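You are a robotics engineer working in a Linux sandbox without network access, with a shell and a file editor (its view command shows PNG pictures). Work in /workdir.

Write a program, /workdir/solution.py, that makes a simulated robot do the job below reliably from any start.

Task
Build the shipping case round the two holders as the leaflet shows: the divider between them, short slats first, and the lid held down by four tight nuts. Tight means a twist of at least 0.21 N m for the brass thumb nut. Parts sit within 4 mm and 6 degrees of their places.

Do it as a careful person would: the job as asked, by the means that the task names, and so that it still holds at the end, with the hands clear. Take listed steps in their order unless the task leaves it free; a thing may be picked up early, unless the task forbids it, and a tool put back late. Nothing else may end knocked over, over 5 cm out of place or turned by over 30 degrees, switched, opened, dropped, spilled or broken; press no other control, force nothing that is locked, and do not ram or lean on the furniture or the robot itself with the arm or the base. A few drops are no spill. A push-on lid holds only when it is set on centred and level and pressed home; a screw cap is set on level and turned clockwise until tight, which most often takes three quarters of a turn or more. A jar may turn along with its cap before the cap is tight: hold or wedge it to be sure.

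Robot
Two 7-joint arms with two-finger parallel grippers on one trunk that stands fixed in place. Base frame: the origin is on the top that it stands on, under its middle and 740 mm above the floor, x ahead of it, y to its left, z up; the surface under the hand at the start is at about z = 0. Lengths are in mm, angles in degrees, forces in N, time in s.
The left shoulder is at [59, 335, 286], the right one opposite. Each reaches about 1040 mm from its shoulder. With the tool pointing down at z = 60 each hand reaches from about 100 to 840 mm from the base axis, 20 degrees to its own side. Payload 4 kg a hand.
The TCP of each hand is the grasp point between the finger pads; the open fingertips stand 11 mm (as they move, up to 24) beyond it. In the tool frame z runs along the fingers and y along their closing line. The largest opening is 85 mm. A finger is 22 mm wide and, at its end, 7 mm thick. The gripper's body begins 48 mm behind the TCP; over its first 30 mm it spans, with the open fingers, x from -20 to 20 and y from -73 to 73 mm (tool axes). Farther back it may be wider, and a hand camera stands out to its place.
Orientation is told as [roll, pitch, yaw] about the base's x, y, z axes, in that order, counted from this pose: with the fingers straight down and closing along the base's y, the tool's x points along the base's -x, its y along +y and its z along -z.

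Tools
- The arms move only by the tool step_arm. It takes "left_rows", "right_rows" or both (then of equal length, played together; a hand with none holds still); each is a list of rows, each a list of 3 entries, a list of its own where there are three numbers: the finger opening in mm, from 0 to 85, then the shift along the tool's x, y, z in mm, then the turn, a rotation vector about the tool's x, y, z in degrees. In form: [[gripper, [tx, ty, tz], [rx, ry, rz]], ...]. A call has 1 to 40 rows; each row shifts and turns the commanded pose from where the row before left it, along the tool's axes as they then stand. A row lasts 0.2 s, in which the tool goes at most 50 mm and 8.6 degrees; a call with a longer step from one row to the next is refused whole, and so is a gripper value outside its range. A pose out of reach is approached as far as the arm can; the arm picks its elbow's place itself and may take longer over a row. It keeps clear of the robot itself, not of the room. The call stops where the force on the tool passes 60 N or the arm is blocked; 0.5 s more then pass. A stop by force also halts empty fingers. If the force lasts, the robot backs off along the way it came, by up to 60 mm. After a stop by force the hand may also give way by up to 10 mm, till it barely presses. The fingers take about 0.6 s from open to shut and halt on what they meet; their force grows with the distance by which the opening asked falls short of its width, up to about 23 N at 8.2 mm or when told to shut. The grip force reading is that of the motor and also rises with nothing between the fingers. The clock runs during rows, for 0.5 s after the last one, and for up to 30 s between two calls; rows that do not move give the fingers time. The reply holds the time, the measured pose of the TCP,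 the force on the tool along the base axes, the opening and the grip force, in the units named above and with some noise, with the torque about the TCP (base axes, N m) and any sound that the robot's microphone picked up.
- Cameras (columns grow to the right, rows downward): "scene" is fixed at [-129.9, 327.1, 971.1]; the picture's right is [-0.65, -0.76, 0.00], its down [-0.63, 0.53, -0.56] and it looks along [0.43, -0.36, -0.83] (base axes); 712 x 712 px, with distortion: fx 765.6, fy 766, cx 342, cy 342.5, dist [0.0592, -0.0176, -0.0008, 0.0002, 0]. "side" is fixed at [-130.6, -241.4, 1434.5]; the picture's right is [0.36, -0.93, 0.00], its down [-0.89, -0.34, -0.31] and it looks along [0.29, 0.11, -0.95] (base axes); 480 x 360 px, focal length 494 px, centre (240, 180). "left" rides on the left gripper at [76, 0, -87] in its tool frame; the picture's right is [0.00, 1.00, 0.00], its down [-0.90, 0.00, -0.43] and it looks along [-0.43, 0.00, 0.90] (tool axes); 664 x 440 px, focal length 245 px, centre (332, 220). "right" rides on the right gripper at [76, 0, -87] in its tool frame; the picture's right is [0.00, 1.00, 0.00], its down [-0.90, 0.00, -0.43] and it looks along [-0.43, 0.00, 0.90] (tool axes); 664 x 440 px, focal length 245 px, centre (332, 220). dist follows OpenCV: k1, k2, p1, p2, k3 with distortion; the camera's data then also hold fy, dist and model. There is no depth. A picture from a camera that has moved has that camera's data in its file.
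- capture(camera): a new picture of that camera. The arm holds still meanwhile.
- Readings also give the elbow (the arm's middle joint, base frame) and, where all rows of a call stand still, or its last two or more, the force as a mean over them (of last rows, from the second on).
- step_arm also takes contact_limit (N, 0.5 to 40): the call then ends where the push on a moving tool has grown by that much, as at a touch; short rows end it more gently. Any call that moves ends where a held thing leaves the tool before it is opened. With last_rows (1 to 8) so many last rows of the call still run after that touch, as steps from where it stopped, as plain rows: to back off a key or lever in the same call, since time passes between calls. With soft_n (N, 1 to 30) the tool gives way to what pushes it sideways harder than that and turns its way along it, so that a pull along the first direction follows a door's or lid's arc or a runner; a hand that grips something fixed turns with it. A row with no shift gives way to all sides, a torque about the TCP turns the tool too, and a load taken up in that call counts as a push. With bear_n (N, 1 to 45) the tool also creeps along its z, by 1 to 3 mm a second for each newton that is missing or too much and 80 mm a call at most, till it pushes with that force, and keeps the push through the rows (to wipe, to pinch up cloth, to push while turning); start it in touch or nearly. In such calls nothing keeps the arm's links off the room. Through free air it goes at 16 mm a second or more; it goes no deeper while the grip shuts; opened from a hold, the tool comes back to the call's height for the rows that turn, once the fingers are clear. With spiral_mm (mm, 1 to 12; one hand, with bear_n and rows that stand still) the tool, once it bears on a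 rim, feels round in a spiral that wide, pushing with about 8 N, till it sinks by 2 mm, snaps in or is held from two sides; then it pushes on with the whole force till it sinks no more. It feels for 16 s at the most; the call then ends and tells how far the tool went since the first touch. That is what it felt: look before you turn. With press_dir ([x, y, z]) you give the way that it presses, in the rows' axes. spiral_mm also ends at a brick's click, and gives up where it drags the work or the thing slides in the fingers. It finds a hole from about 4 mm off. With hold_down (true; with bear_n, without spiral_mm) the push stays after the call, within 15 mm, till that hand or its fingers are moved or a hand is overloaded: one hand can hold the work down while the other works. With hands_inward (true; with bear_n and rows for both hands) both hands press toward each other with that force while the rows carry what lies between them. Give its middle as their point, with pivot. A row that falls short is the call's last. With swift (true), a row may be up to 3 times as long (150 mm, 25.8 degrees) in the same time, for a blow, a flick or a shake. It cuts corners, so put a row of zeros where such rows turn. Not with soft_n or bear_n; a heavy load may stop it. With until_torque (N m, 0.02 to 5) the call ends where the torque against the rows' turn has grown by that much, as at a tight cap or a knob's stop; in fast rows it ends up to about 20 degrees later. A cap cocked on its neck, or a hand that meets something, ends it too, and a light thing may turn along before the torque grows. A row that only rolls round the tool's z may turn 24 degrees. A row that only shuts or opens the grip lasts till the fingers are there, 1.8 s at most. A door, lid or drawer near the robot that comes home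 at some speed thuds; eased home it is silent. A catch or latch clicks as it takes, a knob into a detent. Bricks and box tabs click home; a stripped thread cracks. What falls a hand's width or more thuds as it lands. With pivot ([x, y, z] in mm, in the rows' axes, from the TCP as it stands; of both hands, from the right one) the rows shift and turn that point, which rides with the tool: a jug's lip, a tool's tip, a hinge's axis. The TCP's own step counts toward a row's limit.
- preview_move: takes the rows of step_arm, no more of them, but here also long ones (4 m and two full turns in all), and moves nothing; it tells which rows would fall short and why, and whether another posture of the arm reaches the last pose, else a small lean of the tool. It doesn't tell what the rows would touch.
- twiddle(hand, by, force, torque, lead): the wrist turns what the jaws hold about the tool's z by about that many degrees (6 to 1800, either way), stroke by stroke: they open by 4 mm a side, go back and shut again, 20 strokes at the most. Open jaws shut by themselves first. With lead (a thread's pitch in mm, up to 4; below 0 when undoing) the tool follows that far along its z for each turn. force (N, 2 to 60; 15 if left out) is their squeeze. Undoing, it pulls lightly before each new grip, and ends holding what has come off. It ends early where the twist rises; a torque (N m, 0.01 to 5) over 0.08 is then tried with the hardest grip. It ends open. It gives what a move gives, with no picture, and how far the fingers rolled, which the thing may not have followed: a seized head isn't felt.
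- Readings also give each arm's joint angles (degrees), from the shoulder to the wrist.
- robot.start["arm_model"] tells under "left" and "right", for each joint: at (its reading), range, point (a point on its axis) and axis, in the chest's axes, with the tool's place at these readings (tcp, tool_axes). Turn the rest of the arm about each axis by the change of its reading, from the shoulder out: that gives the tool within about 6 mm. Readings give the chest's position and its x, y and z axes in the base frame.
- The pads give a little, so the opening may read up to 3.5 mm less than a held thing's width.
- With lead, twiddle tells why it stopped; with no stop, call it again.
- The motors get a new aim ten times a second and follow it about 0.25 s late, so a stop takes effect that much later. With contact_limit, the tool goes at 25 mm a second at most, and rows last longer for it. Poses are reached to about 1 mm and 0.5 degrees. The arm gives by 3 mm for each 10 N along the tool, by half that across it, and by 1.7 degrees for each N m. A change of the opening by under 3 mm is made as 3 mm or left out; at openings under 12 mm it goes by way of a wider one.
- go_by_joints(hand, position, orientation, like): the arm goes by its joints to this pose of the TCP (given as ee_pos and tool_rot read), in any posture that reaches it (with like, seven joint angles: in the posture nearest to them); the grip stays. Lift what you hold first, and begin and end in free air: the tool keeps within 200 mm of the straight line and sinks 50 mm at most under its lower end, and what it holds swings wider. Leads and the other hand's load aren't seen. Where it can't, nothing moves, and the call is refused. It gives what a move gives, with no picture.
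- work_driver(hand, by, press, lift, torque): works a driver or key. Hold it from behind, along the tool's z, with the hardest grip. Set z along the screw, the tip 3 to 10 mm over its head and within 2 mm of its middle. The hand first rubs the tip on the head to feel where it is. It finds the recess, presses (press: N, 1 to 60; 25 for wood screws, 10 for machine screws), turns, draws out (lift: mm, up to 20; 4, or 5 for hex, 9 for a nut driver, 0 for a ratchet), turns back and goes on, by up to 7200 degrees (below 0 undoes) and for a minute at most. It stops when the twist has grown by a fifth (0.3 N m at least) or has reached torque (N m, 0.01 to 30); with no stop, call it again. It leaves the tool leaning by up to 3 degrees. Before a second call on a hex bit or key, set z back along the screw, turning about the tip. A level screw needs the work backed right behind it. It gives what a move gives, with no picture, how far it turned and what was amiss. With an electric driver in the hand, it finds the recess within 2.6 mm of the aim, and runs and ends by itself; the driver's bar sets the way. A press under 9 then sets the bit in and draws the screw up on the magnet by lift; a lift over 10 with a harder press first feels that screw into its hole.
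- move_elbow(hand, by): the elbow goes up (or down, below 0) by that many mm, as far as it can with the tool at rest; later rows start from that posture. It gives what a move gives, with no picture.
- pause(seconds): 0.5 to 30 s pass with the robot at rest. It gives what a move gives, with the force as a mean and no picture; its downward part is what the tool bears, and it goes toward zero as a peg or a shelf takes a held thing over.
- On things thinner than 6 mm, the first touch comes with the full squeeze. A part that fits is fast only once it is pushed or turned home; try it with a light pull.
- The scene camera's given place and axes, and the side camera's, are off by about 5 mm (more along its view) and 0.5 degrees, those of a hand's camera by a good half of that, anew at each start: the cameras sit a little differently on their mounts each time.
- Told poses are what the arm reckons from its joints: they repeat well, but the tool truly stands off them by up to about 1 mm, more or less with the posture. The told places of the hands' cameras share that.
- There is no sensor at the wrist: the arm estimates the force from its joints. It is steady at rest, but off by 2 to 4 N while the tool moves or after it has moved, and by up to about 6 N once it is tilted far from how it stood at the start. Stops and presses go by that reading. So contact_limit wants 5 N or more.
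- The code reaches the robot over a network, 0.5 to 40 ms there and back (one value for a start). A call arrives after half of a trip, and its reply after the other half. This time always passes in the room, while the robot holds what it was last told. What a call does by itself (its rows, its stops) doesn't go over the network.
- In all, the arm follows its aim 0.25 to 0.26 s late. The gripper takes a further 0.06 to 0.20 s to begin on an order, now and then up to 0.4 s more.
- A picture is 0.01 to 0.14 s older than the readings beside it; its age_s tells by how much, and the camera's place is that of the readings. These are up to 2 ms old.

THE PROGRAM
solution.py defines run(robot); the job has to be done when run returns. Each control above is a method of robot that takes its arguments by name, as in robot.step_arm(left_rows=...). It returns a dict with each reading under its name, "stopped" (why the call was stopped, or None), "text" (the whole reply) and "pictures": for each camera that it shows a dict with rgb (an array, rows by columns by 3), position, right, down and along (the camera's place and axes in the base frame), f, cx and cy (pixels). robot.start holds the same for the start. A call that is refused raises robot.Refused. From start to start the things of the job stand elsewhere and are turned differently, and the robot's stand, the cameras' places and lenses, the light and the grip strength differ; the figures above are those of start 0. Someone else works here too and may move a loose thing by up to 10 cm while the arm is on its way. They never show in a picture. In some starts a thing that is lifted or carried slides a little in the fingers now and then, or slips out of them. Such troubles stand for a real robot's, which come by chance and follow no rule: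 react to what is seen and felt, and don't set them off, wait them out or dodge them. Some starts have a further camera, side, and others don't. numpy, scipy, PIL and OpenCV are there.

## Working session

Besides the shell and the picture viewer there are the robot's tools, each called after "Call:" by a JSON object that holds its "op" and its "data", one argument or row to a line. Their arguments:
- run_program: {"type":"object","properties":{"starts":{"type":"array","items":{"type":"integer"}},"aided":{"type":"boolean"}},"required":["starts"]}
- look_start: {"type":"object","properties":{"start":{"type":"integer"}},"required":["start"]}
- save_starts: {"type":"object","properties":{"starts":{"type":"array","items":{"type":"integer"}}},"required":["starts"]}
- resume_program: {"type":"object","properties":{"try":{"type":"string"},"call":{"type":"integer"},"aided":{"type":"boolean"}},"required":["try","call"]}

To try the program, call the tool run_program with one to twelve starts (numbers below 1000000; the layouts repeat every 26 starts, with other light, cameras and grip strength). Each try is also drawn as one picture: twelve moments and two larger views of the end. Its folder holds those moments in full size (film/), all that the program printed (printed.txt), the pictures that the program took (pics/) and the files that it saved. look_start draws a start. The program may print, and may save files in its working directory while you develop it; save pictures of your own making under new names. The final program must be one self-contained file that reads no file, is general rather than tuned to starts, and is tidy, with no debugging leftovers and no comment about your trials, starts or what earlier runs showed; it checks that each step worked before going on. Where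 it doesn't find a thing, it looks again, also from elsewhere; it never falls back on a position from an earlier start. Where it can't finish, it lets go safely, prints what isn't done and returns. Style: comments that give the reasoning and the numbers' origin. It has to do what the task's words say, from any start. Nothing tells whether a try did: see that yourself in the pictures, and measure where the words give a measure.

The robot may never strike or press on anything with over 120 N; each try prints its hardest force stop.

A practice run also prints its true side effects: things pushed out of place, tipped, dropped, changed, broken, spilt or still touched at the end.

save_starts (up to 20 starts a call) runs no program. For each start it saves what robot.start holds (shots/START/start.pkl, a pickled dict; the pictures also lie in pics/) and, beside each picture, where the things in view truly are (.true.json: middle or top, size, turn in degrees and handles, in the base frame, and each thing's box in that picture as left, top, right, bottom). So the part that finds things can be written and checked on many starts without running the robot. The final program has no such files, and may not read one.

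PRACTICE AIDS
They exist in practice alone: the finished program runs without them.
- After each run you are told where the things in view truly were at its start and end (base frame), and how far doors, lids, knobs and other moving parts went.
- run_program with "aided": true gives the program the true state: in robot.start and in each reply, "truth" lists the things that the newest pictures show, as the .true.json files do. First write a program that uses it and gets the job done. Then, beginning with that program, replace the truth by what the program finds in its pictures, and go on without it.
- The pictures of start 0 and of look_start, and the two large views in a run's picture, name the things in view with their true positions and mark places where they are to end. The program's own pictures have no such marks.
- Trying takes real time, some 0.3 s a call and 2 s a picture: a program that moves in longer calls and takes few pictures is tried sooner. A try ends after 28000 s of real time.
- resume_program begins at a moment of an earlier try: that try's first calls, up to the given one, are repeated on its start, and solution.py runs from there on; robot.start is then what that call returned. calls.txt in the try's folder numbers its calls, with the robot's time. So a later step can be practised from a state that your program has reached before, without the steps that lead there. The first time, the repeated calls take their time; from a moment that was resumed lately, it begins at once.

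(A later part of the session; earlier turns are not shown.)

Call:
{"op": "run_program", "data": {
  "starts": [100,101,102,103,104,105,106,107,108,109,110,111]
}}

```text
start 100: the program ran to its end; ended at 1377 s after 947 calls; force stops 0; side effects: none; picture: runs/036_start100/film.png
truly, at the start (base frame, mm): case floor middle [405.0, 40.0, 99.0], turned -90.0 degrees; short slat middle [255.0, -156.0, 14.0], turned -3.0 degrees; short slat middle [238.0, -208.0, 14.0], turned 0.0 degrees; long slat middle [269.0, 225.0, 14.0], turned 7.0 degrees; long slat middle [283.0, 280.0, 14.0], turned 2.0 degrees; short slat middle [246.0, -249.0, 14.0], turned -2.0 degrees; short slat middle [271.0, -299.0, 14.0], turned -4.0 degrees; long slat middle [312.0, 336.0, 14.0], turned 0.0 degrees; long slat middle [300.0, 372.0, 14.0], turned 0.0 degrees; short slat middle [231.0, -344.0, 14.0], turned -2.0 degrees; short slat middle [226.0, -424.0, 14.0], turned 21.0 degrees; long slat middle [299.0, 418.0, 14.0], turned -1.0 degrees; long slat middle [268.0, 510.0, 14.0], turned -8.0 degrees; waxed holder middle [421.0, -173.0, 79.0], turned -74.0 degrees; waxed holder middle [422.0, -316.0, 79.0], turned -88.0 degrees; card divider middle [481.0, 317.0, 76.0], turned -108.0 degrees
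truly, at the end (base frame, mm): case floor middle [405.0, 41.0, 99.0], turned -90.0 degrees; short slat middle [406.0, 144.0, 26.0], turned -180.0 degrees; short slat middle [405.0, -62.0, 80.0], turned 0.0 degrees; long slat middle [467.0, 40.0, 53.0], turned 90.0 degrees; long slat middle [344.0, 41.0, 53.0], turned 90.0 degrees; short slat middle [405.0, 143.0, 134.0], turned -180.0 degrees; short slat middle [405.0, -62.0, 26.0], turned 0.0 degrees; long slat middle [344.0, 41.0, 107.0], turned 90.0 degrees; long slat middle [467.0, 42.0, 161.0], turned 90.0 degrees; short slat middle [406.0, 144.0, 80.0], turned -180.0 degrees; short slat middle [407.0, -63.0, 134.0], turned 180.0 degrees; long slat middle [467.0, 41.0, 107.0], turned 90.0 degrees; long slat middle [344.0, 42.0, 161.0], turned -90.0 degrees; waxed holder middle [406.0, 88.0, 91.0], turned -90.0 degrees; waxed holder middle [405.0, -5.0, 91.0], turned -90.0 degrees; card divider middle [405.0, 41.0, 82.0], turned 180.0 degrees
Looking again: the divider slipped out of the fingers.
Looking again: the nut slipped out of the fingers.
Looking again: the nut isn't where it was.
Looking again: the case isn't where it was.
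Looking again: the nut slipped out of the fingers.
The case is built and its four nuts are tight.
end: real 2139 s, robot 1377 s, 947 calls, 0 steps left

start 101: the program ran to its end; ended at 971 s after 718 calls; force stops 0; side effects: none; picture: runs/036_start101/film.png
truly, at the start (base frame, mm): case floor middle [405.0, 90.0, 99.0], turned -90.0 degrees; short slat middle [231.0, -90.0, 14.0], turned 4.0 degrees; short slat middle [211.0, -149.0, 14.0], turned 1.0 degrees; long slat middle [258.0, 280.0, 14.0], turned 2.0 degrees; long slat middle [282.0, 336.0, 14.0], turned -2.0 degrees; short slat middle [298.0, -186.0, 14.0], turned -2.0 degrees; short slat middle [295.0, -238.0, 14.0], turned 7.0 degrees; long slat middle [300.0, 373.0, 14.0], turned 0.0 degrees; long slat middle [291.0, 419.0, 14.0], turned 6.0 degrees; short slat middle [214.0, -300.0, 14.0], turned 2.0 degrees; short slat middle [313.0, -397.0, 14.0], turned 2.0 degrees; long slat middle [282.0, 475.0, 14.0], turned 5.0 degrees; long slat middle [317.0, 560.0, 14.0], turned -10.0 degrees; waxed holder middle [421.0, -97.0, 79.0], turned -100.0 degrees; waxed holder middle [528.0, -229.0, 79.0], turned -93.0 degrees; card divider middle [454.0, 342.0, 76.0], turned -90.0 degrees
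truly, at the end (base frame, mm): case floor middle [406.0, 90.0, 99.0], turned -90.0 degrees; short slat middle [405.0, 193.0, 26.0], turned -180.0 degrees; short slat middle [406.0, -14.0, 134.0], turned 0.0 degrees; long slat middle [467.0, 90.0, 53.0], turned 90.0 degrees; long slat middle [469.0, 89.0, 161.0], turned 90.0 degrees; short slat middle [406.0, 193.0, 134.0], turned 180.0 degrees; short slat middle [406.0, -12.0, 26.0], turned 0.0 degrees; long slat middle [343.0, 89.0, 161.0], turned 90.0 degrees; long slat middle [468.0, 89.0, 107.0], turned 90.0 degrees; short slat middle [405.0, 193.0, 80.0], turned 179.0 degrees; short slat middle [405.0, -12.0, 80.0], turned 0.0 degrees; long slat middle [343.0, 91.0, 107.0], turned 90.0 degrees; long slat middle [344.0, 91.0, 53.0], turned -90.0 degrees; waxed holder middle [407.0, 44.0, 91.0], turned -90.0 degrees; waxed holder middle [407.0, 135.0, 91.0], turned -90.0 degrees; card divider middle [407.0, 90.0, 82.0], turned 0.0 degrees
Looking again: the long slat isn't where it was.
The case is built and its four nuts are tight.
end: real 1574 s, robot 971 s, 718 calls, 0 steps left

start 102: the program ran to its end; ended at 949 s after 718 calls; force stops 0; side effects: none; picture: runs/036_start102/film.png
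truly, at the start (base frame, mm): case floor middle [399.0, -78.0, 99.0], turned -88.0 degrees; short slat middle [210.0, -279.0, 14.0], turned 2.0 degrees; short slat middle [246.0, -338.0, 14.0], turned -16.0 degrees; long slat middle [276.0, 83.0, 14.0], turned -2.0 degrees; long slat middle [227.0, 130.0, 14.0], turned -3.0 degrees; short slat middle [187.0, -400.0, 14.0], turned -4.0 degrees; short slat middle [212.0, -446.0, 14.0], turned -5.0 degrees; long slat middle [305.0, 185.0, 14.0], turned -1.0 degrees; long slat middle [313.0, 225.0, 14.0], turned 2.0 degrees; short slat middle [252.0, -491.0, 14.0], turned 0.0 degrees; short slat middle [298.0, -602.0, 14.0], turned 23.0 degrees; long slat middle [277.0, 281.0, 14.0], turned 2.0 degrees; long slat middle [319.0, 362.0, 14.0], turned -2.0 degrees; waxed holder middle [404.0, -298.0, 79.0], turned -93.0 degrees; waxed holder middle [444.0, -445.0, 79.0], turned 173.0 degrees; card divider middle [461.0, 113.0, 76.0], turned -88.0 degrees
truly, at the end (base frame, mm): case floor middle [399.0, -77.0, 99.0], turned -88.0 degrees; short slat middle [395.0, 27.0, 80.0], turned -178.0 degrees; short slat middle [401.0, -179.0, 26.0], turned 2.0 degrees; long slat middle [336.0, -78.0, 161.0], turned 91.0 degrees; long slat middle [337.0, -78.0, 53.0], turned 92.0 degrees; short slat middle [396.0, 26.0, 134.0], turned -179.0 degrees; short slat middle [401.0, -179.0, 80.0], turned 1.0 degrees; long slat middle [461.0, -75.0, 161.0], turned 91.0 degrees; long slat middle [338.0, -78.0, 107.0], turned 91.0 degrees; short slat middle [400.0, -180.0, 134.0], turned 2.0 degrees; short slat middle [395.0, 26.0, 26.0], turned 1.0 degrees; long slat middle [461.0, -75.0, 53.0], turned 92.0 degrees; long slat middle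 [460.0, -75.0, 107.0], turned 91.0 degrees; waxed holder middle [398.0, -30.0, 91.0], turned -89.0 degrees; waxed holder middle [400.0, -124.0, 91.0], turned -88.0 degrees; card divider middle [399.0, -77.0, 82.0], turned 1.0 degrees
Looking again: the lid isn't where it was.
The case is built and its four nuts are tight.
end: real 1613 s, robot 949 s, 718 calls, 0 steps left

start 103: the program ran to its end; ended at 1048 s after 798 calls; force stops 0; side effects: none; picture: runs/036_start103/film.png
truly, at the start (base frame, mm): case floor middle [401.0, -115.0, 99.0], turned -91.0 degrees; short slat middle [205.0, -270.0, 14.0], turned -2.0 degrees; short slat middle [245.0, -325.0, 14.0], turned 7.0 degrees; long slat middle [328.0, 72.0, 14.0], turned 0.0 degrees; long slat middle [302.0, 115.0, 14.0], turned 4.0 degrees; short slat middle [234.0, -398.0, 14.0], turned 5.0 degrees; short slat middle [287.0, -451.0, 14.0], turned 3.0 degrees; long slat middle [219.0, 178.0, 14.0], turned 5.0 degrees; long slat middle [291.0, 228.0, 14.0], turned 1.0 degrees; short slat middle [258.0, -498.0, 14.0], turned 6.0 degrees; short slat middle [232.0, -562.0, 14.0], turned -11.0 degrees; long slat middle [300.0, 269.0, 14.0], turned -3.0 degrees; long slat middle [265.0, 351.0, 14.0], turned 161.0 degrees; waxed holder middle [407.0, -343.0, 79.0], turned -124.0 degrees; waxed holder middle [544.0, -480.0, 79.0], turned -97.0 degrees; card divider middle [469.0, 163.0, 76.0], turned -83.0 degrees
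truly, at the end (base frame, mm): case floor middle [401.0, -115.0, 99.0], turned -91.0 degrees; short slat middle [399.0, -219.0, 80.0], turned -1.0 degrees; short slat middle [403.0, -12.0, 26.0], turned -1.0 degrees; long slat middle [340.0, -114.0, 53.0], turned 89.0 degrees; long slat middle [464.0, -118.0, 107.0], turned 89.0 degrees; short slat middle [399.0, -219.0, 26.0], turned -1.0 degrees; short slat middle [403.0, -12.0, 134.0], turned -1.0 degrees; long slat middle [463.0, -116.0, 53.0], turned 89.0 degrees; long slat middle [340.0, -113.0, 107.0], turned 89.0 degrees; short slat middle [399.0, -219.0, 134.0], turned -1.0 degrees; short slat middle [404.0, -12.0, 80.0], turned -2.0 degrees; long slat middle [463.0, -117.0, 161.0], turned 89.0 degrees; long slat middle [339.0, -113.0, 161.0], turned -91.0 degrees; waxed holder middle [403.0, -69.0, 91.0], turned -91.0 degrees; waxed holder middle [400.0, -163.0, 91.0], turned -91.0 degrees; card divider middle [402.0, -116.0, 82.0], turned -1.0 degrees
Looking again: the case isn't where it was.
Looking again: the case isn't where it was.
The case is built and its four nuts are tight.
end: real 1738 s, robot 1048 s, 798 calls, 0 steps left

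start 104: the program ran to its end; ended at 1293 s after 932 calls; force stops 0; side effects: none; picture: runs/036_start104/film.png
truly, at the start (base frame, mm): case floor middle [405.0, -110.0, 99.0], turned -90.0 degrees; short slat middle [205.0, -292.0, 14.0], turned -1.0 degrees; short slat middle [253.0, -347.0, 14.0], turned -5.0 degrees; long slat middle [268.0, 67.0, 14.0], turned 3.0 degrees; long slat middle [286.0, 114.0, 14.0], turned 4.0 degrees; short slat middle [203.0, -402.0, 14.0], turned 2.0 degrees; short slat middle [236.0, -457.0, 14.0], turned 0.0 degrees; long slat middle [287.0, 173.0, 14.0], turned 3.0 degrees; long slat middle [267.0, 223.0, 14.0], turned -5.0 degrees; short slat middle [251.0, -497.0, 14.0], turned -3.0 degrees; short slat middle [219.0, -556.0, 14.0], turned 4.0 degrees; long slat middle [286.0, 276.0, 14.0], turned 3.0 degrees; long slat middle [319.0, 362.0, 14.0], turned 21.0 degrees; waxed holder middle [407.0, -343.0, 79.0], turned -84.0 degrees; waxed holder middle [484.0, -476.0, 79.0], turned -85.0 degrees; card divider middle [467.0, 181.0, 76.0], turned -104.0 degrees
truly, at the end (base frame, mm): case floor middle [405.0, -110.0, 99.0], turned -90.0 degrees; short slat middle [407.0, -214.0, 26.0], turned 0.0 degrees; short slat middle [406.0, -7.0, 26.0], turned 0.0 degrees; long slat middle [344.0, -111.0, 107.0], turned 90.0 degrees; long slat middle [468.0, -109.0, 107.0], turned 90.0 degrees; short slat middle [406.0, -213.0, 80.0], turned 1.0 degrees; short slat middle [406.0, -7.0, 134.0], turned 0.0 degrees; long slat middle [343.0, -110.0, 161.0], turned 90.0 degrees; long slat middle [469.0, -109.0, 161.0], turned 90.0 degrees; short slat middle [406.0, -213.0, 134.0], turned 0.0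 degrees; long slat middle [344.0, -111.0, 53.0], turned 90.0 degrees; long slat middle [467.0, -111.0, 53.0], turned 90.0 degrees; waxed holder middle [404.0, -64.0, 91.0], turned -90.0 degrees; waxed holder middle [405.0, -157.0, 91.0], turned -89.0 degrees; card divider middle [405.0, -110.0, 82.0], turned -180.0 degrees; case lid middle [407.0, -110.0, 190.0], turned -90.0 degrees
Looking again: the short slat isn't where it was.
Looking again: the short slat slipped out of the fingers.
Looking again: the case isn't where it was.
Looking again: the case isn't where it was.
Looking again: the case isn't where it was.
The case is built and its four nuts are tight.
end: real 2055 s, robot 1293 s, 932 calls, 0 steps left

start 105: the program ran to its end; ended at 1428 s after 974 calls; force stops 0; side effects: none; picture: runs/036_start105/film.png
truly, at the start (base frame, mm): case floor middle [398.0, 6.0, 99.0], turned -87.0 degrees; short slat middle [204.0, -176.0, 14.0], turned -19.0 degrees; short slat middle [248.0, -253.0, 14.0], turned 1.0 degrees; long slat middle [225.0, 176.0, 14.0], turned -2.0 degrees; long slat middle [275.0, 231.0, 14.0], turned -3.0 degrees; short slat middle [238.0, -294.0, 14.0], turned 4.0 degrees; short slat middle [218.0, -345.0, 14.0], turned -1.0 degrees; long slat middle [306.0, 272.0, 14.0], turned -1.0 degrees; long slat middle [272.0, 323.0, 14.0], turned 0.0 degrees; short slat middle [213.0, -386.0, 14.0], turned 0.0 degrees; short slat middle [198.0, -449.0, 14.0], turned -13.0 degrees; long slat middle [281.0, 372.0, 14.0], turned 0.0 degrees; long slat middle [203.0, 422.0, 14.0], turned 5.0 degrees; waxed holder middle [407.0, -243.0, 79.0], turned -76.0 degrees; waxed holder middle [532.0, -362.0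, 79.0], turned -93.0 degrees; card divider middle [468.0, 262.0, 76.0], turned -87.0 degrees
truly, at the end (base frame, mm): case floor middle [398.0, 6.0, 99.0], turned -87.0 degrees; short slat middle [392.0, 108.0, 26.0], turned -177.0 degrees; short slat middle [404.0, -97.0, 26.0], turned 3.0 degrees; long slat middle [460.0, 10.0, 53.0], turned 93.0 degrees; long slat middle [335.0, 4.0, 53.0], turned 93.0 degrees; short slat middle [392.0, 110.0, 80.0], turned -177.0 degrees; short slat middle [393.0, 110.0, 134.0], turned -177.0 degrees; long slat middle [461.0, 9.0, 107.0], turned 93.0 degrees; long slat middle [336.0, 4.0, 107.0], turned 93.0 degrees; short slat middle [403.0, -97.0, 134.0], turned -177.0 degrees; short slat middle [404.0, -98.0, 80.0], turned 3.0 degrees; long slat middle [460.0, 10.0, 161.0], turned 93.0 degrees; long slat middle [336.0, 4.0, 161.0], turned 93.0 degrees; waxed holder middle [399.0, -41.0, 91.0], turned -87.0 degrees; waxed holder middle [395.0, 52.0, 91.0], turned -87.0 degrees; card divider middle [397.0, 6.0, 82.0], turned 3.0 degrees
Looking again: the holder isn't where it was.
Looking again: the nut slipped out of the fingers.
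Looking again: the nut slipped out of the fingers.
Looking again: the nut slipped out of the fingers.
Looking again: the nut slipped out of the fingers.
The case is built and its four nuts are tight.
end: real 2199 s, robot 1428 s, 974 calls, 0 steps left

start 106: the program ran to its end; ended at 888 s after 687 calls; force stops 0; side effects: none; picture: runs/036_start106/film.png
truly, at the start (base frame, mm): case floor middle [405.0, 90.0, 99.0], turned -90.0 degrees; short slat middle [210.0, -51.0, 14.0], turned -7.0 degrees; short slat middle [238.0, -124.0, 14.0], turned 22.0 degrees; long slat middle [263.0, 288.0, 14.0], turned 1.0 degrees; long slat middle [299.0, 332.0, 14.0], turned -3.0 degrees; short slat middle [252.0, -193.0, 14.0], turned 0.0 degrees; short slat middle [182.0, -244.0, 14.0], turned -2.0 degrees; long slat middle [305.0, 376.0, 14.0], turned 0.0 degrees; long slat middle [287.0, 416.0, 14.0], turned -1.0 degrees; short slat middle [241.0, -294.0, 14.0], turned -2.0 degrees; short slat middle [264.0, -373.0, 14.0], turned -17.0 degrees; long slat middle [300.0, 476.0, 14.0], turned 5.0 degrees; long slat middle [258.0, 551.0, 14.0], turned -3.0 degrees; waxed holder middle [430.0, -144.0, 79.0], turned -94.0 degrees; waxed holder middle [442.0, -270.0, 79.0], turned -99.0 degrees; card divider middle [456.0, 351.0, 76.0], turned -90.0 degrees
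truly, at the end (base frame, mm): case floor middle [405.0, 90.0, 99.0], turned -90.0 degrees; short slat middle [404.0, 193.0, 26.0], turned -180.0 degrees; short slat middle [404.0, -12.0, 80.0], turned 0.0 degrees; long slat middle [468.0, 90.0, 53.0], turned 90.0 degrees; long slat middle [342.0, 91.0, 53.0], turned 90.0 degrees; short slat middle [406.0, -12.0, 26.0], turned 0.0 degrees; short slat middle [404.0, -13.0, 134.0], turned 180.0 degrees; long slat middle [343.0, 91.0, 107.0], turned 90.0 degrees; long slat middle [467.0, 91.0, 161.0], turned 90.0 degrees; short slat middle [404.0, 194.0, 134.0], turned -180.0 degrees; short slat middle [404.0, 193.0, 80.0], turned -180.0 degrees; long slat middle [467.0, 90.0, 107.0], turned 90.0 degrees; long slat middle [343.0, 90.0, 161.0], turned -90.0 degrees; waxed holder middle [404.0, 137.0, 91.0], turned -90.0 degrees; waxed holder middle [406.0, 45.0, 91.0], turned -89.0 degrees; card divider middle [405.0, 90.0, 82.0], turned -180.0 degrees
The case is built and its four nuts are tight.
end: real 1445 s, robot 888 s, 687 calls, 0 steps left

start 107: the program ran to its end; ended at 918 s after 692 calls; force stops 0; side effects: none; picture: runs/036_start107/film.png
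truly, at the start (base frame, mm): case floor middle [400.0, -25.0, 99.0], turned -88.0 degrees; short slat middle [282.0, -198.0, 14.0], turned 0.0 degrees; short slat middle [265.0, -248.0, 14.0], turned 2.0 degrees; long slat middle [305.0, 166.0, 14.0], turned 9.0 degrees; long slat middle [312.0, 221.0, 14.0], turned 1.0 degrees; short slat middle [261.0, -300.0, 14.0], turned 4.0 degrees; short slat middle [265.0, -355.0, 14.0], turned 1.0 degrees; long slat middle [270.0, 258.0, 14.0], turned -1.0 degrees; long slat middle [248.0, 331.0, 14.0], turned -2.0 degrees; short slat middle [253.0, -401.0, 14.0], turned 0.0 degrees; short slat middle [192.0, -463.0, 14.0], turned 20.0 degrees; long slat middle [300.0, 371.0, 14.0], turned 0.0 degrees; long slat middle [226.0, 422.0, 14.0], turned -2.0 degrees; waxed holder middle [427.0, -237.0, 79.0], turned -92.0 degrees; waxed holder middle [440.0, -357.0, 79.0], turned -65.0 degrees; card divider middle [471.0, 265.0, 76.0], turned -75.0 degrees
truly, at the end (base frame, mm): case floor middle [401.0, -24.0, 99.0], turned -88.0 degrees; short slat middle [405.0, -127.0, 26.0], turned 2.0 degrees; short slat middle [398.0, 78.0, 26.0], turned -178.0 degrees; long slat middle [462.0, -21.0, 53.0], turned 91.0 degrees; long slat middle [462.0, -22.0, 107.0], turned 92.0 degrees; short slat middle [399.0, 79.0, 80.0], turned -179.0 degrees; short slat middle [404.0, -127.0, 80.0], turned 1.0 degrees; long slat middle [340.0, -26.0, 53.0], turned 92.0 degrees; long slat middle [464.0, -22.0, 161.0], turned 92.0 degrees; short slat middle [397.0, 79.0, 134.0], turned -178.0 degrees; short slat middle [405.0, -127.0, 134.0], turned -178.0 degrees; long slat middle [339.0, -26.0, 107.0], turned 92.0 degrees; long slat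 middle [339.0, -25.0, 161.0], turned 92.0 degrees; waxed holder middle [401.0, 22.0, 91.0], turned -88.0 degrees; waxed holder middle [403.0, -71.0, 91.0], turned -88.0 degrees; card divider middle [402.0, -24.0, 82.0], turned 2.0 degrees
The case is built and its four nuts are tight.
end: real 1493 s, robot 918 s, 692 calls, 0 steps left

start 108: the program ran to its end; ended at 871 s after 694 calls; force stops 0; side effects: none; picture: runs/036_start108/film.png
truly, at the start (base frame, mm): case floor middle [405.0, -60.0, 99.0], turned -90.0 degrees; short slat middle [241.0, -255.0, 14.0], turned 3.0 degrees; short slat middle [206.0, -301.0, 14.0], turned 2.0 degrees; long slat middle [263.0, 86.0, 14.0], turned -1.0 degrees; long slat middle [297.0, 155.0, 14.0], turned -12.0 degrees; short slat middle [207.0, -345.0, 14.0], turned 4.0 degrees; short slat middle [252.0, -392.0, 14.0], turned 0.0 degrees; long slat middle [300.0, 223.0, 14.0], turned 0.0 degrees; long slat middle [239.0, 276.0, 14.0], turned -2.0 degrees; short slat middle [236.0, -429.0, 14.0], turned 3.0 degrees; short slat middle [194.0, -496.0, 14.0], turned -12.0 degrees; long slat middle [272.0, 328.0, 14.0], turned -1.0 degrees; long slat middle [330.0, 406.0, 14.0], turned -5.0 degrees; waxed holder middle [408.0, -236.0, 79.0], turned -88.0 degrees; waxed holder middle [401.0, -405.0, 79.0], turned -105.0 degrees; card divider middle [515.0, 220.0, 76.0], turned -65.0 degrees
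truly, at the end (base frame, mm): case floor middle [405.0, -60.0, 99.0], turned -90.0 degrees; short slat middle [404.0, 42.0, 26.0], turned 180.0 degrees; short slat middle [406.0, -163.0, 26.0], turned 0.0 degrees; long slat middle [343.0, -61.0, 161.0], turned 91.0 degrees; long slat middle [467.0, -60.0, 53.0], turned 90.0 degrees; short slat middle [404.0, 43.0, 80.0], turned 180.0 degrees; short slat middle [406.0, -163.0, 80.0], turned 0.0 degrees; long slat middle [342.0, -60.0, 53.0], turned 90.0 degrees; long slat middle [467.0, -60.0, 107.0], turned 90.0 degrees; short slat middle [404.0, 43.0, 134.0], turned -180.0 degrees; short slat middle [405.0, -163.0, 134.0], turned 0.0 degrees; long slat middle [342.0, -60.0, 107.0], turned 90.0 degrees; long slat middle [467.0, -60.0, 161.0], turned 90.0 degrees; waxed holder middle [406.0, -14.0, 91.0], turned -90.0 degrees; waxed holder middle [405.0, -107.0, 91.0], turned -90.0 degrees; card divider middle [407.0, -61.0, 82.0], turned 0.0 degrees
The case is built and its four nuts are tight.
end: real 1493 s, robot 870 s, 694 calls, 0 steps left

start 109: the program ran to its end; ended at 1030 s after 755 calls; force stops 0; side effects: none; picture: runs/036_start109/film.png
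truly, at the start (base frame, mm): case floor middle [405.0, -10.0, 99.0], turned -90.0 degrees; short slat middle [222.0, -173.0, 14.0], turned 12.0 degrees; short slat middle [251.0, -258.0, 14.0], turned 1.0 degrees; long slat middle [307.0, 177.0, 14.0], turned -1.0 degrees; long slat middle [290.0, 224.0, 14.0], turned -6.0 degrees; short slat middle [245.0, -302.0, 14.0], turned -1.0 degrees; short slat middle [225.0, -344.0, 14.0], turned 5.0 degrees; long slat middle [259.0, 277.0, 14.0], turned -1.0 degrees; long slat middle [313.0, 323.0, 14.0], turned 1.0 degrees; short slat middle [268.0, -400.0, 14.0], turned -3.0 degrees; short slat middle [205.0, -471.0, 14.0], turned 1.0 degrees; long slat middle [247.0, 364.0, 14.0], turned -3.0 degrees; long slat middle [289.0, 439.0, 14.0], turned -2.0 degrees; waxed holder middle [412.0, -218.0, 79.0], turned -17.0 degrees; waxed holder middle [506.0, -378.0, 79.0], turned -90.0 degrees; card divider middle [479.0, 255.0, 76.0], turned -111.0 degrees
truly, at the end (base frame, mm): case floor middle [405.0, -10.0, 99.0], turned -90.0 degrees; short slat middle [404.0, 93.0, 26.0], turned -179.0 degrees; short slat middle [405.0, -113.0, 26.0], turned 1.0 degrees; long slat middle [466.0, -9.0, 53.0], turned 90.0 degrees; long slat middle [342.0, -11.0, 53.0], turned 90.0 degrees; short slat middle [404.0, -113.0, 80.0], turned 1.0 degrees; short slat middle [403.0, 94.0, 134.0], turned -180.0 degrees; long slat middle [467.0, -10.0, 107.0], turned 90.0 degrees; long slat middle [467.0, -9.0, 161.0], turned 90.0 degrees; short slat middle [404.0, 93.0, 80.0], turned 180.0 degrees; short slat middle [405.0, -113.0, 134.0], turned 0.0 degrees; long slat middle [343.0, -9.0, 107.0], turned 90.0 degrees; long slat middle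 [343.0, -11.0, 161.0], turned 90.0 degrees; waxed holder middle [405.0, -56.0, 91.0], turned 91.0 degrees; waxed holder middle [405.0, 38.0, 91.0], turned -90.0 degrees; card divider middle [404.0, -10.0, 82.0], turned -180.0 degrees
Looking again: the long slat slipped out of the fingers.
The case is built and its four nuts are tight.
end: real 1704 s, robot 1030 s, 755 calls, 0 steps left

start 110: the program ran to its end; ended at 883 s after 690 calls; force stops 0; side effects: none; picture: runs/036_start110/film.png
truly, at the start (base frame, mm): case floor middle [405.0, -10.0, 99.0], turned -90.0 degrees; short slat middle [224.0, -192.0, 14.0], turned -10.0 degrees; short slat middle [234.0, -246.0, 14.0], turned 3.0 degrees; long slat middle [216.0, 152.0, 14.0], turned -7.0 degrees; long slat middle [299.0, 220.0, 14.0], turned -3.0 degrees; short slat middle [226.0, -299.0, 14.0], turned -2.0 degrees; short slat middle [209.0, -351.0, 14.0], turned -1.0 degrees; long slat middle [220.0, 268.0, 14.0], turned 0.0 degrees; long slat middle [250.0, 322.0, 14.0], turned 4.0 degrees; short slat middle [230.0, -393.0, 14.0], turned 1.0 degrees; short slat middle [249.0, -461.0, 14.0], turned -4.0 degrees; long slat middle [315.0, 384.0, 14.0], turned -1.0 degrees; long slat middle [371.0, 475.0, 14.0], turned 1.0 degrees; waxed holder middle [420.0, -242.0, 79.0], turned -64.0 degrees; waxed holder middle [450.0, -378.0, 79.0], turned -90.0 degrees; card divider middle [461.0, 262.0, 76.0], turned -88.0 degrees
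truly, at the end (base frame, mm): case floor middle [405.0, -10.0, 99.0], turned -90.0 degrees; short slat middle [406.0, 92.0, 26.0], turned 180.0 degrees; short slat middle [404.0, -112.0, 26.0], turned 0.0 degrees; long slat middle [468.0, -10.0, 53.0], turned 90.0 degrees; long slat middle [468.0, -9.0, 107.0], turned 90.0 degrees; short slat middle [405.0, 94.0, 80.0], turned -180.0 degrees; short slat middle [406.0, 93.0, 134.0], turned 180.0 degrees; long slat middle [343.0, -8.0, 107.0], turned 90.0 degrees; long slat middle [344.0, -9.0, 53.0], turned 90.0 degrees; short slat middle [405.0, -113.0, 80.0], turned 0.0 degrees; short slat middle [405.0, -112.0, 134.0], turned 0.0 degrees; long slat middle [466.0, -10.0, 161.0], turned 90.0 degrees; long slat middle [343.0, -8.0, 161.0], turned -90.0 degrees; waxed holder middle [405.0, -56.0, 91.0], turned -90.0 degrees; waxed holder middle [406.0, 38.0, 91.0], turned -90.0 degrees; card divider middle [406.0, -10.0, 82.0], turned 0.0 degrees
The case is built and its four nuts are tight.
end: real 1506 s, robot 884 s, 690 calls, 0 steps left

start 111: the program ran to its end; ended at 872 s after 688 calls; force stops 0; side effects: none; picture: runs/036_start111/film.png
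truly, at the start (base frame, mm): case floor middle [405.0, -60.0, 99.0], turned -90.0 degrees; short slat middle [226.0, -231.0, 14.0], turned 0.0 degrees; short slat middle [198.0, -290.0, 14.0], turned -2.0 degrees; long slat middle [268.0, 132.0, 14.0], turned 3.0 degrees; long slat middle [300.0, 174.0, 14.0], turned 0.0 degrees; short slat middle [214.0, -346.0, 14.0], turned -2.0 degrees; short slat middle [241.0, -400.0, 14.0], turned 3.0 degrees; long slat middle [268.0, 227.0, 14.0], turned -3.0 degrees; long slat middle [288.0, 276.0, 14.0], turned 0.0 degrees; short slat middle [212.0, -447.0, 14.0], turned 6.0 degrees; short slat middle [262.0, -533.0, 14.0], turned -2.0 degrees; long slat middle [280.0, 328.0, 14.0], turned 1.0 degrees; long slat middle [237.0, 389.0, 14.0], turned 11.0 degrees; waxed holder middle [404.0, -270.0, 79.0], turned -102.0 degrees; waxed holder middle [516.0, -396.0, 79.0], turned -115.0 degrees; card divider middle [459.0, 204.0, 76.0], turned -94.0 degrees
truly, at the end (base frame, mm): case floor middle [405.0, -60.0, 99.0], turned -90.0 degrees; short slat middle [404.0, 43.0, 26.0], turned 179.0 degrees; short slat middle [405.0, 44.0, 80.0], turned -180.0 degrees; long slat middle [468.0, -60.0, 161.0], turned 90.0 degrees; long slat middle [343.0, -60.0, 161.0], turned 90.0 degrees; short slat middle [406.0, -163.0, 26.0], turned 0.0 degrees; short slat middle [406.0, -164.0, 80.0], turned 0.0 degrees; long slat middle [344.0, -59.0, 53.0], turned 90.0 degrees; long slat middle [465.0, -60.0, 53.0], turned 90.0 degrees; short slat middle [404.0, -163.0, 134.0], turned 0.0 degrees; short slat middle [405.0, 44.0, 134.0], turned 0.0 degrees; long slat middle [466.0, -59.0, 107.0], turned 90.0 degrees; long slat middle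 [344.0, -59.0, 107.0], turned 90.0 degrees; waxed holder middle [405.0, -13.0, 91.0], turned -89.0 degrees; waxed holder middle [406.0, -107.0, 91.0], turned -89.0 degrees; card divider middle [404.0, -61.0, 82.0], turned -180.0 degrees
The case is built and its four nuts are tight.
end: real 1443 s, robot 872 s, 688 calls, 0 steps left
```

```bash
cd /workdir && ls && ls runs | tail -15 && wc -l dev/p*.py && ls runs/036_start104 2>/dev/null | head; cat dev/lg
```

```text
dev
dev_bak20
dev_bak25
dev_bak28
pics
runs
shots
solution.py
start0
tmp
033_start57
034_start39
035_start39
036_start100
036_start101
036_start102
036_start103
036_start104
036_start105
036_start106
036_start107
036_start108
036_start109
036_start110
036_start111
  375 dev/p1_geometry.py
  414 dev/p2_vision.py
  217 dev/p3_arm.py
  748 dev/p4_job.py
 1754 total
calls.txt
film
film.png
log.pkl
log.txt
pics
printed.txt
solution.py
#!/bin/bash
# lg RUN_START PATTERN BEFORE AFTER [max]
r=${1%_*}; s=${1#*_}
grep -m ${5:-99} -B$3 -A$4 -- "$2" /workdir/runs/$(printf %03d $r)_start$s/log.txt | sed -E "s/ M \[[^]]*\]//; s/step_arm //; s/'(left|right)_rows': //; s/'contact_limit': /cl/; s/; the commanded pose.*//; s/ r[0-9.]+ / /" | cut -c1-${W:-210}
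```

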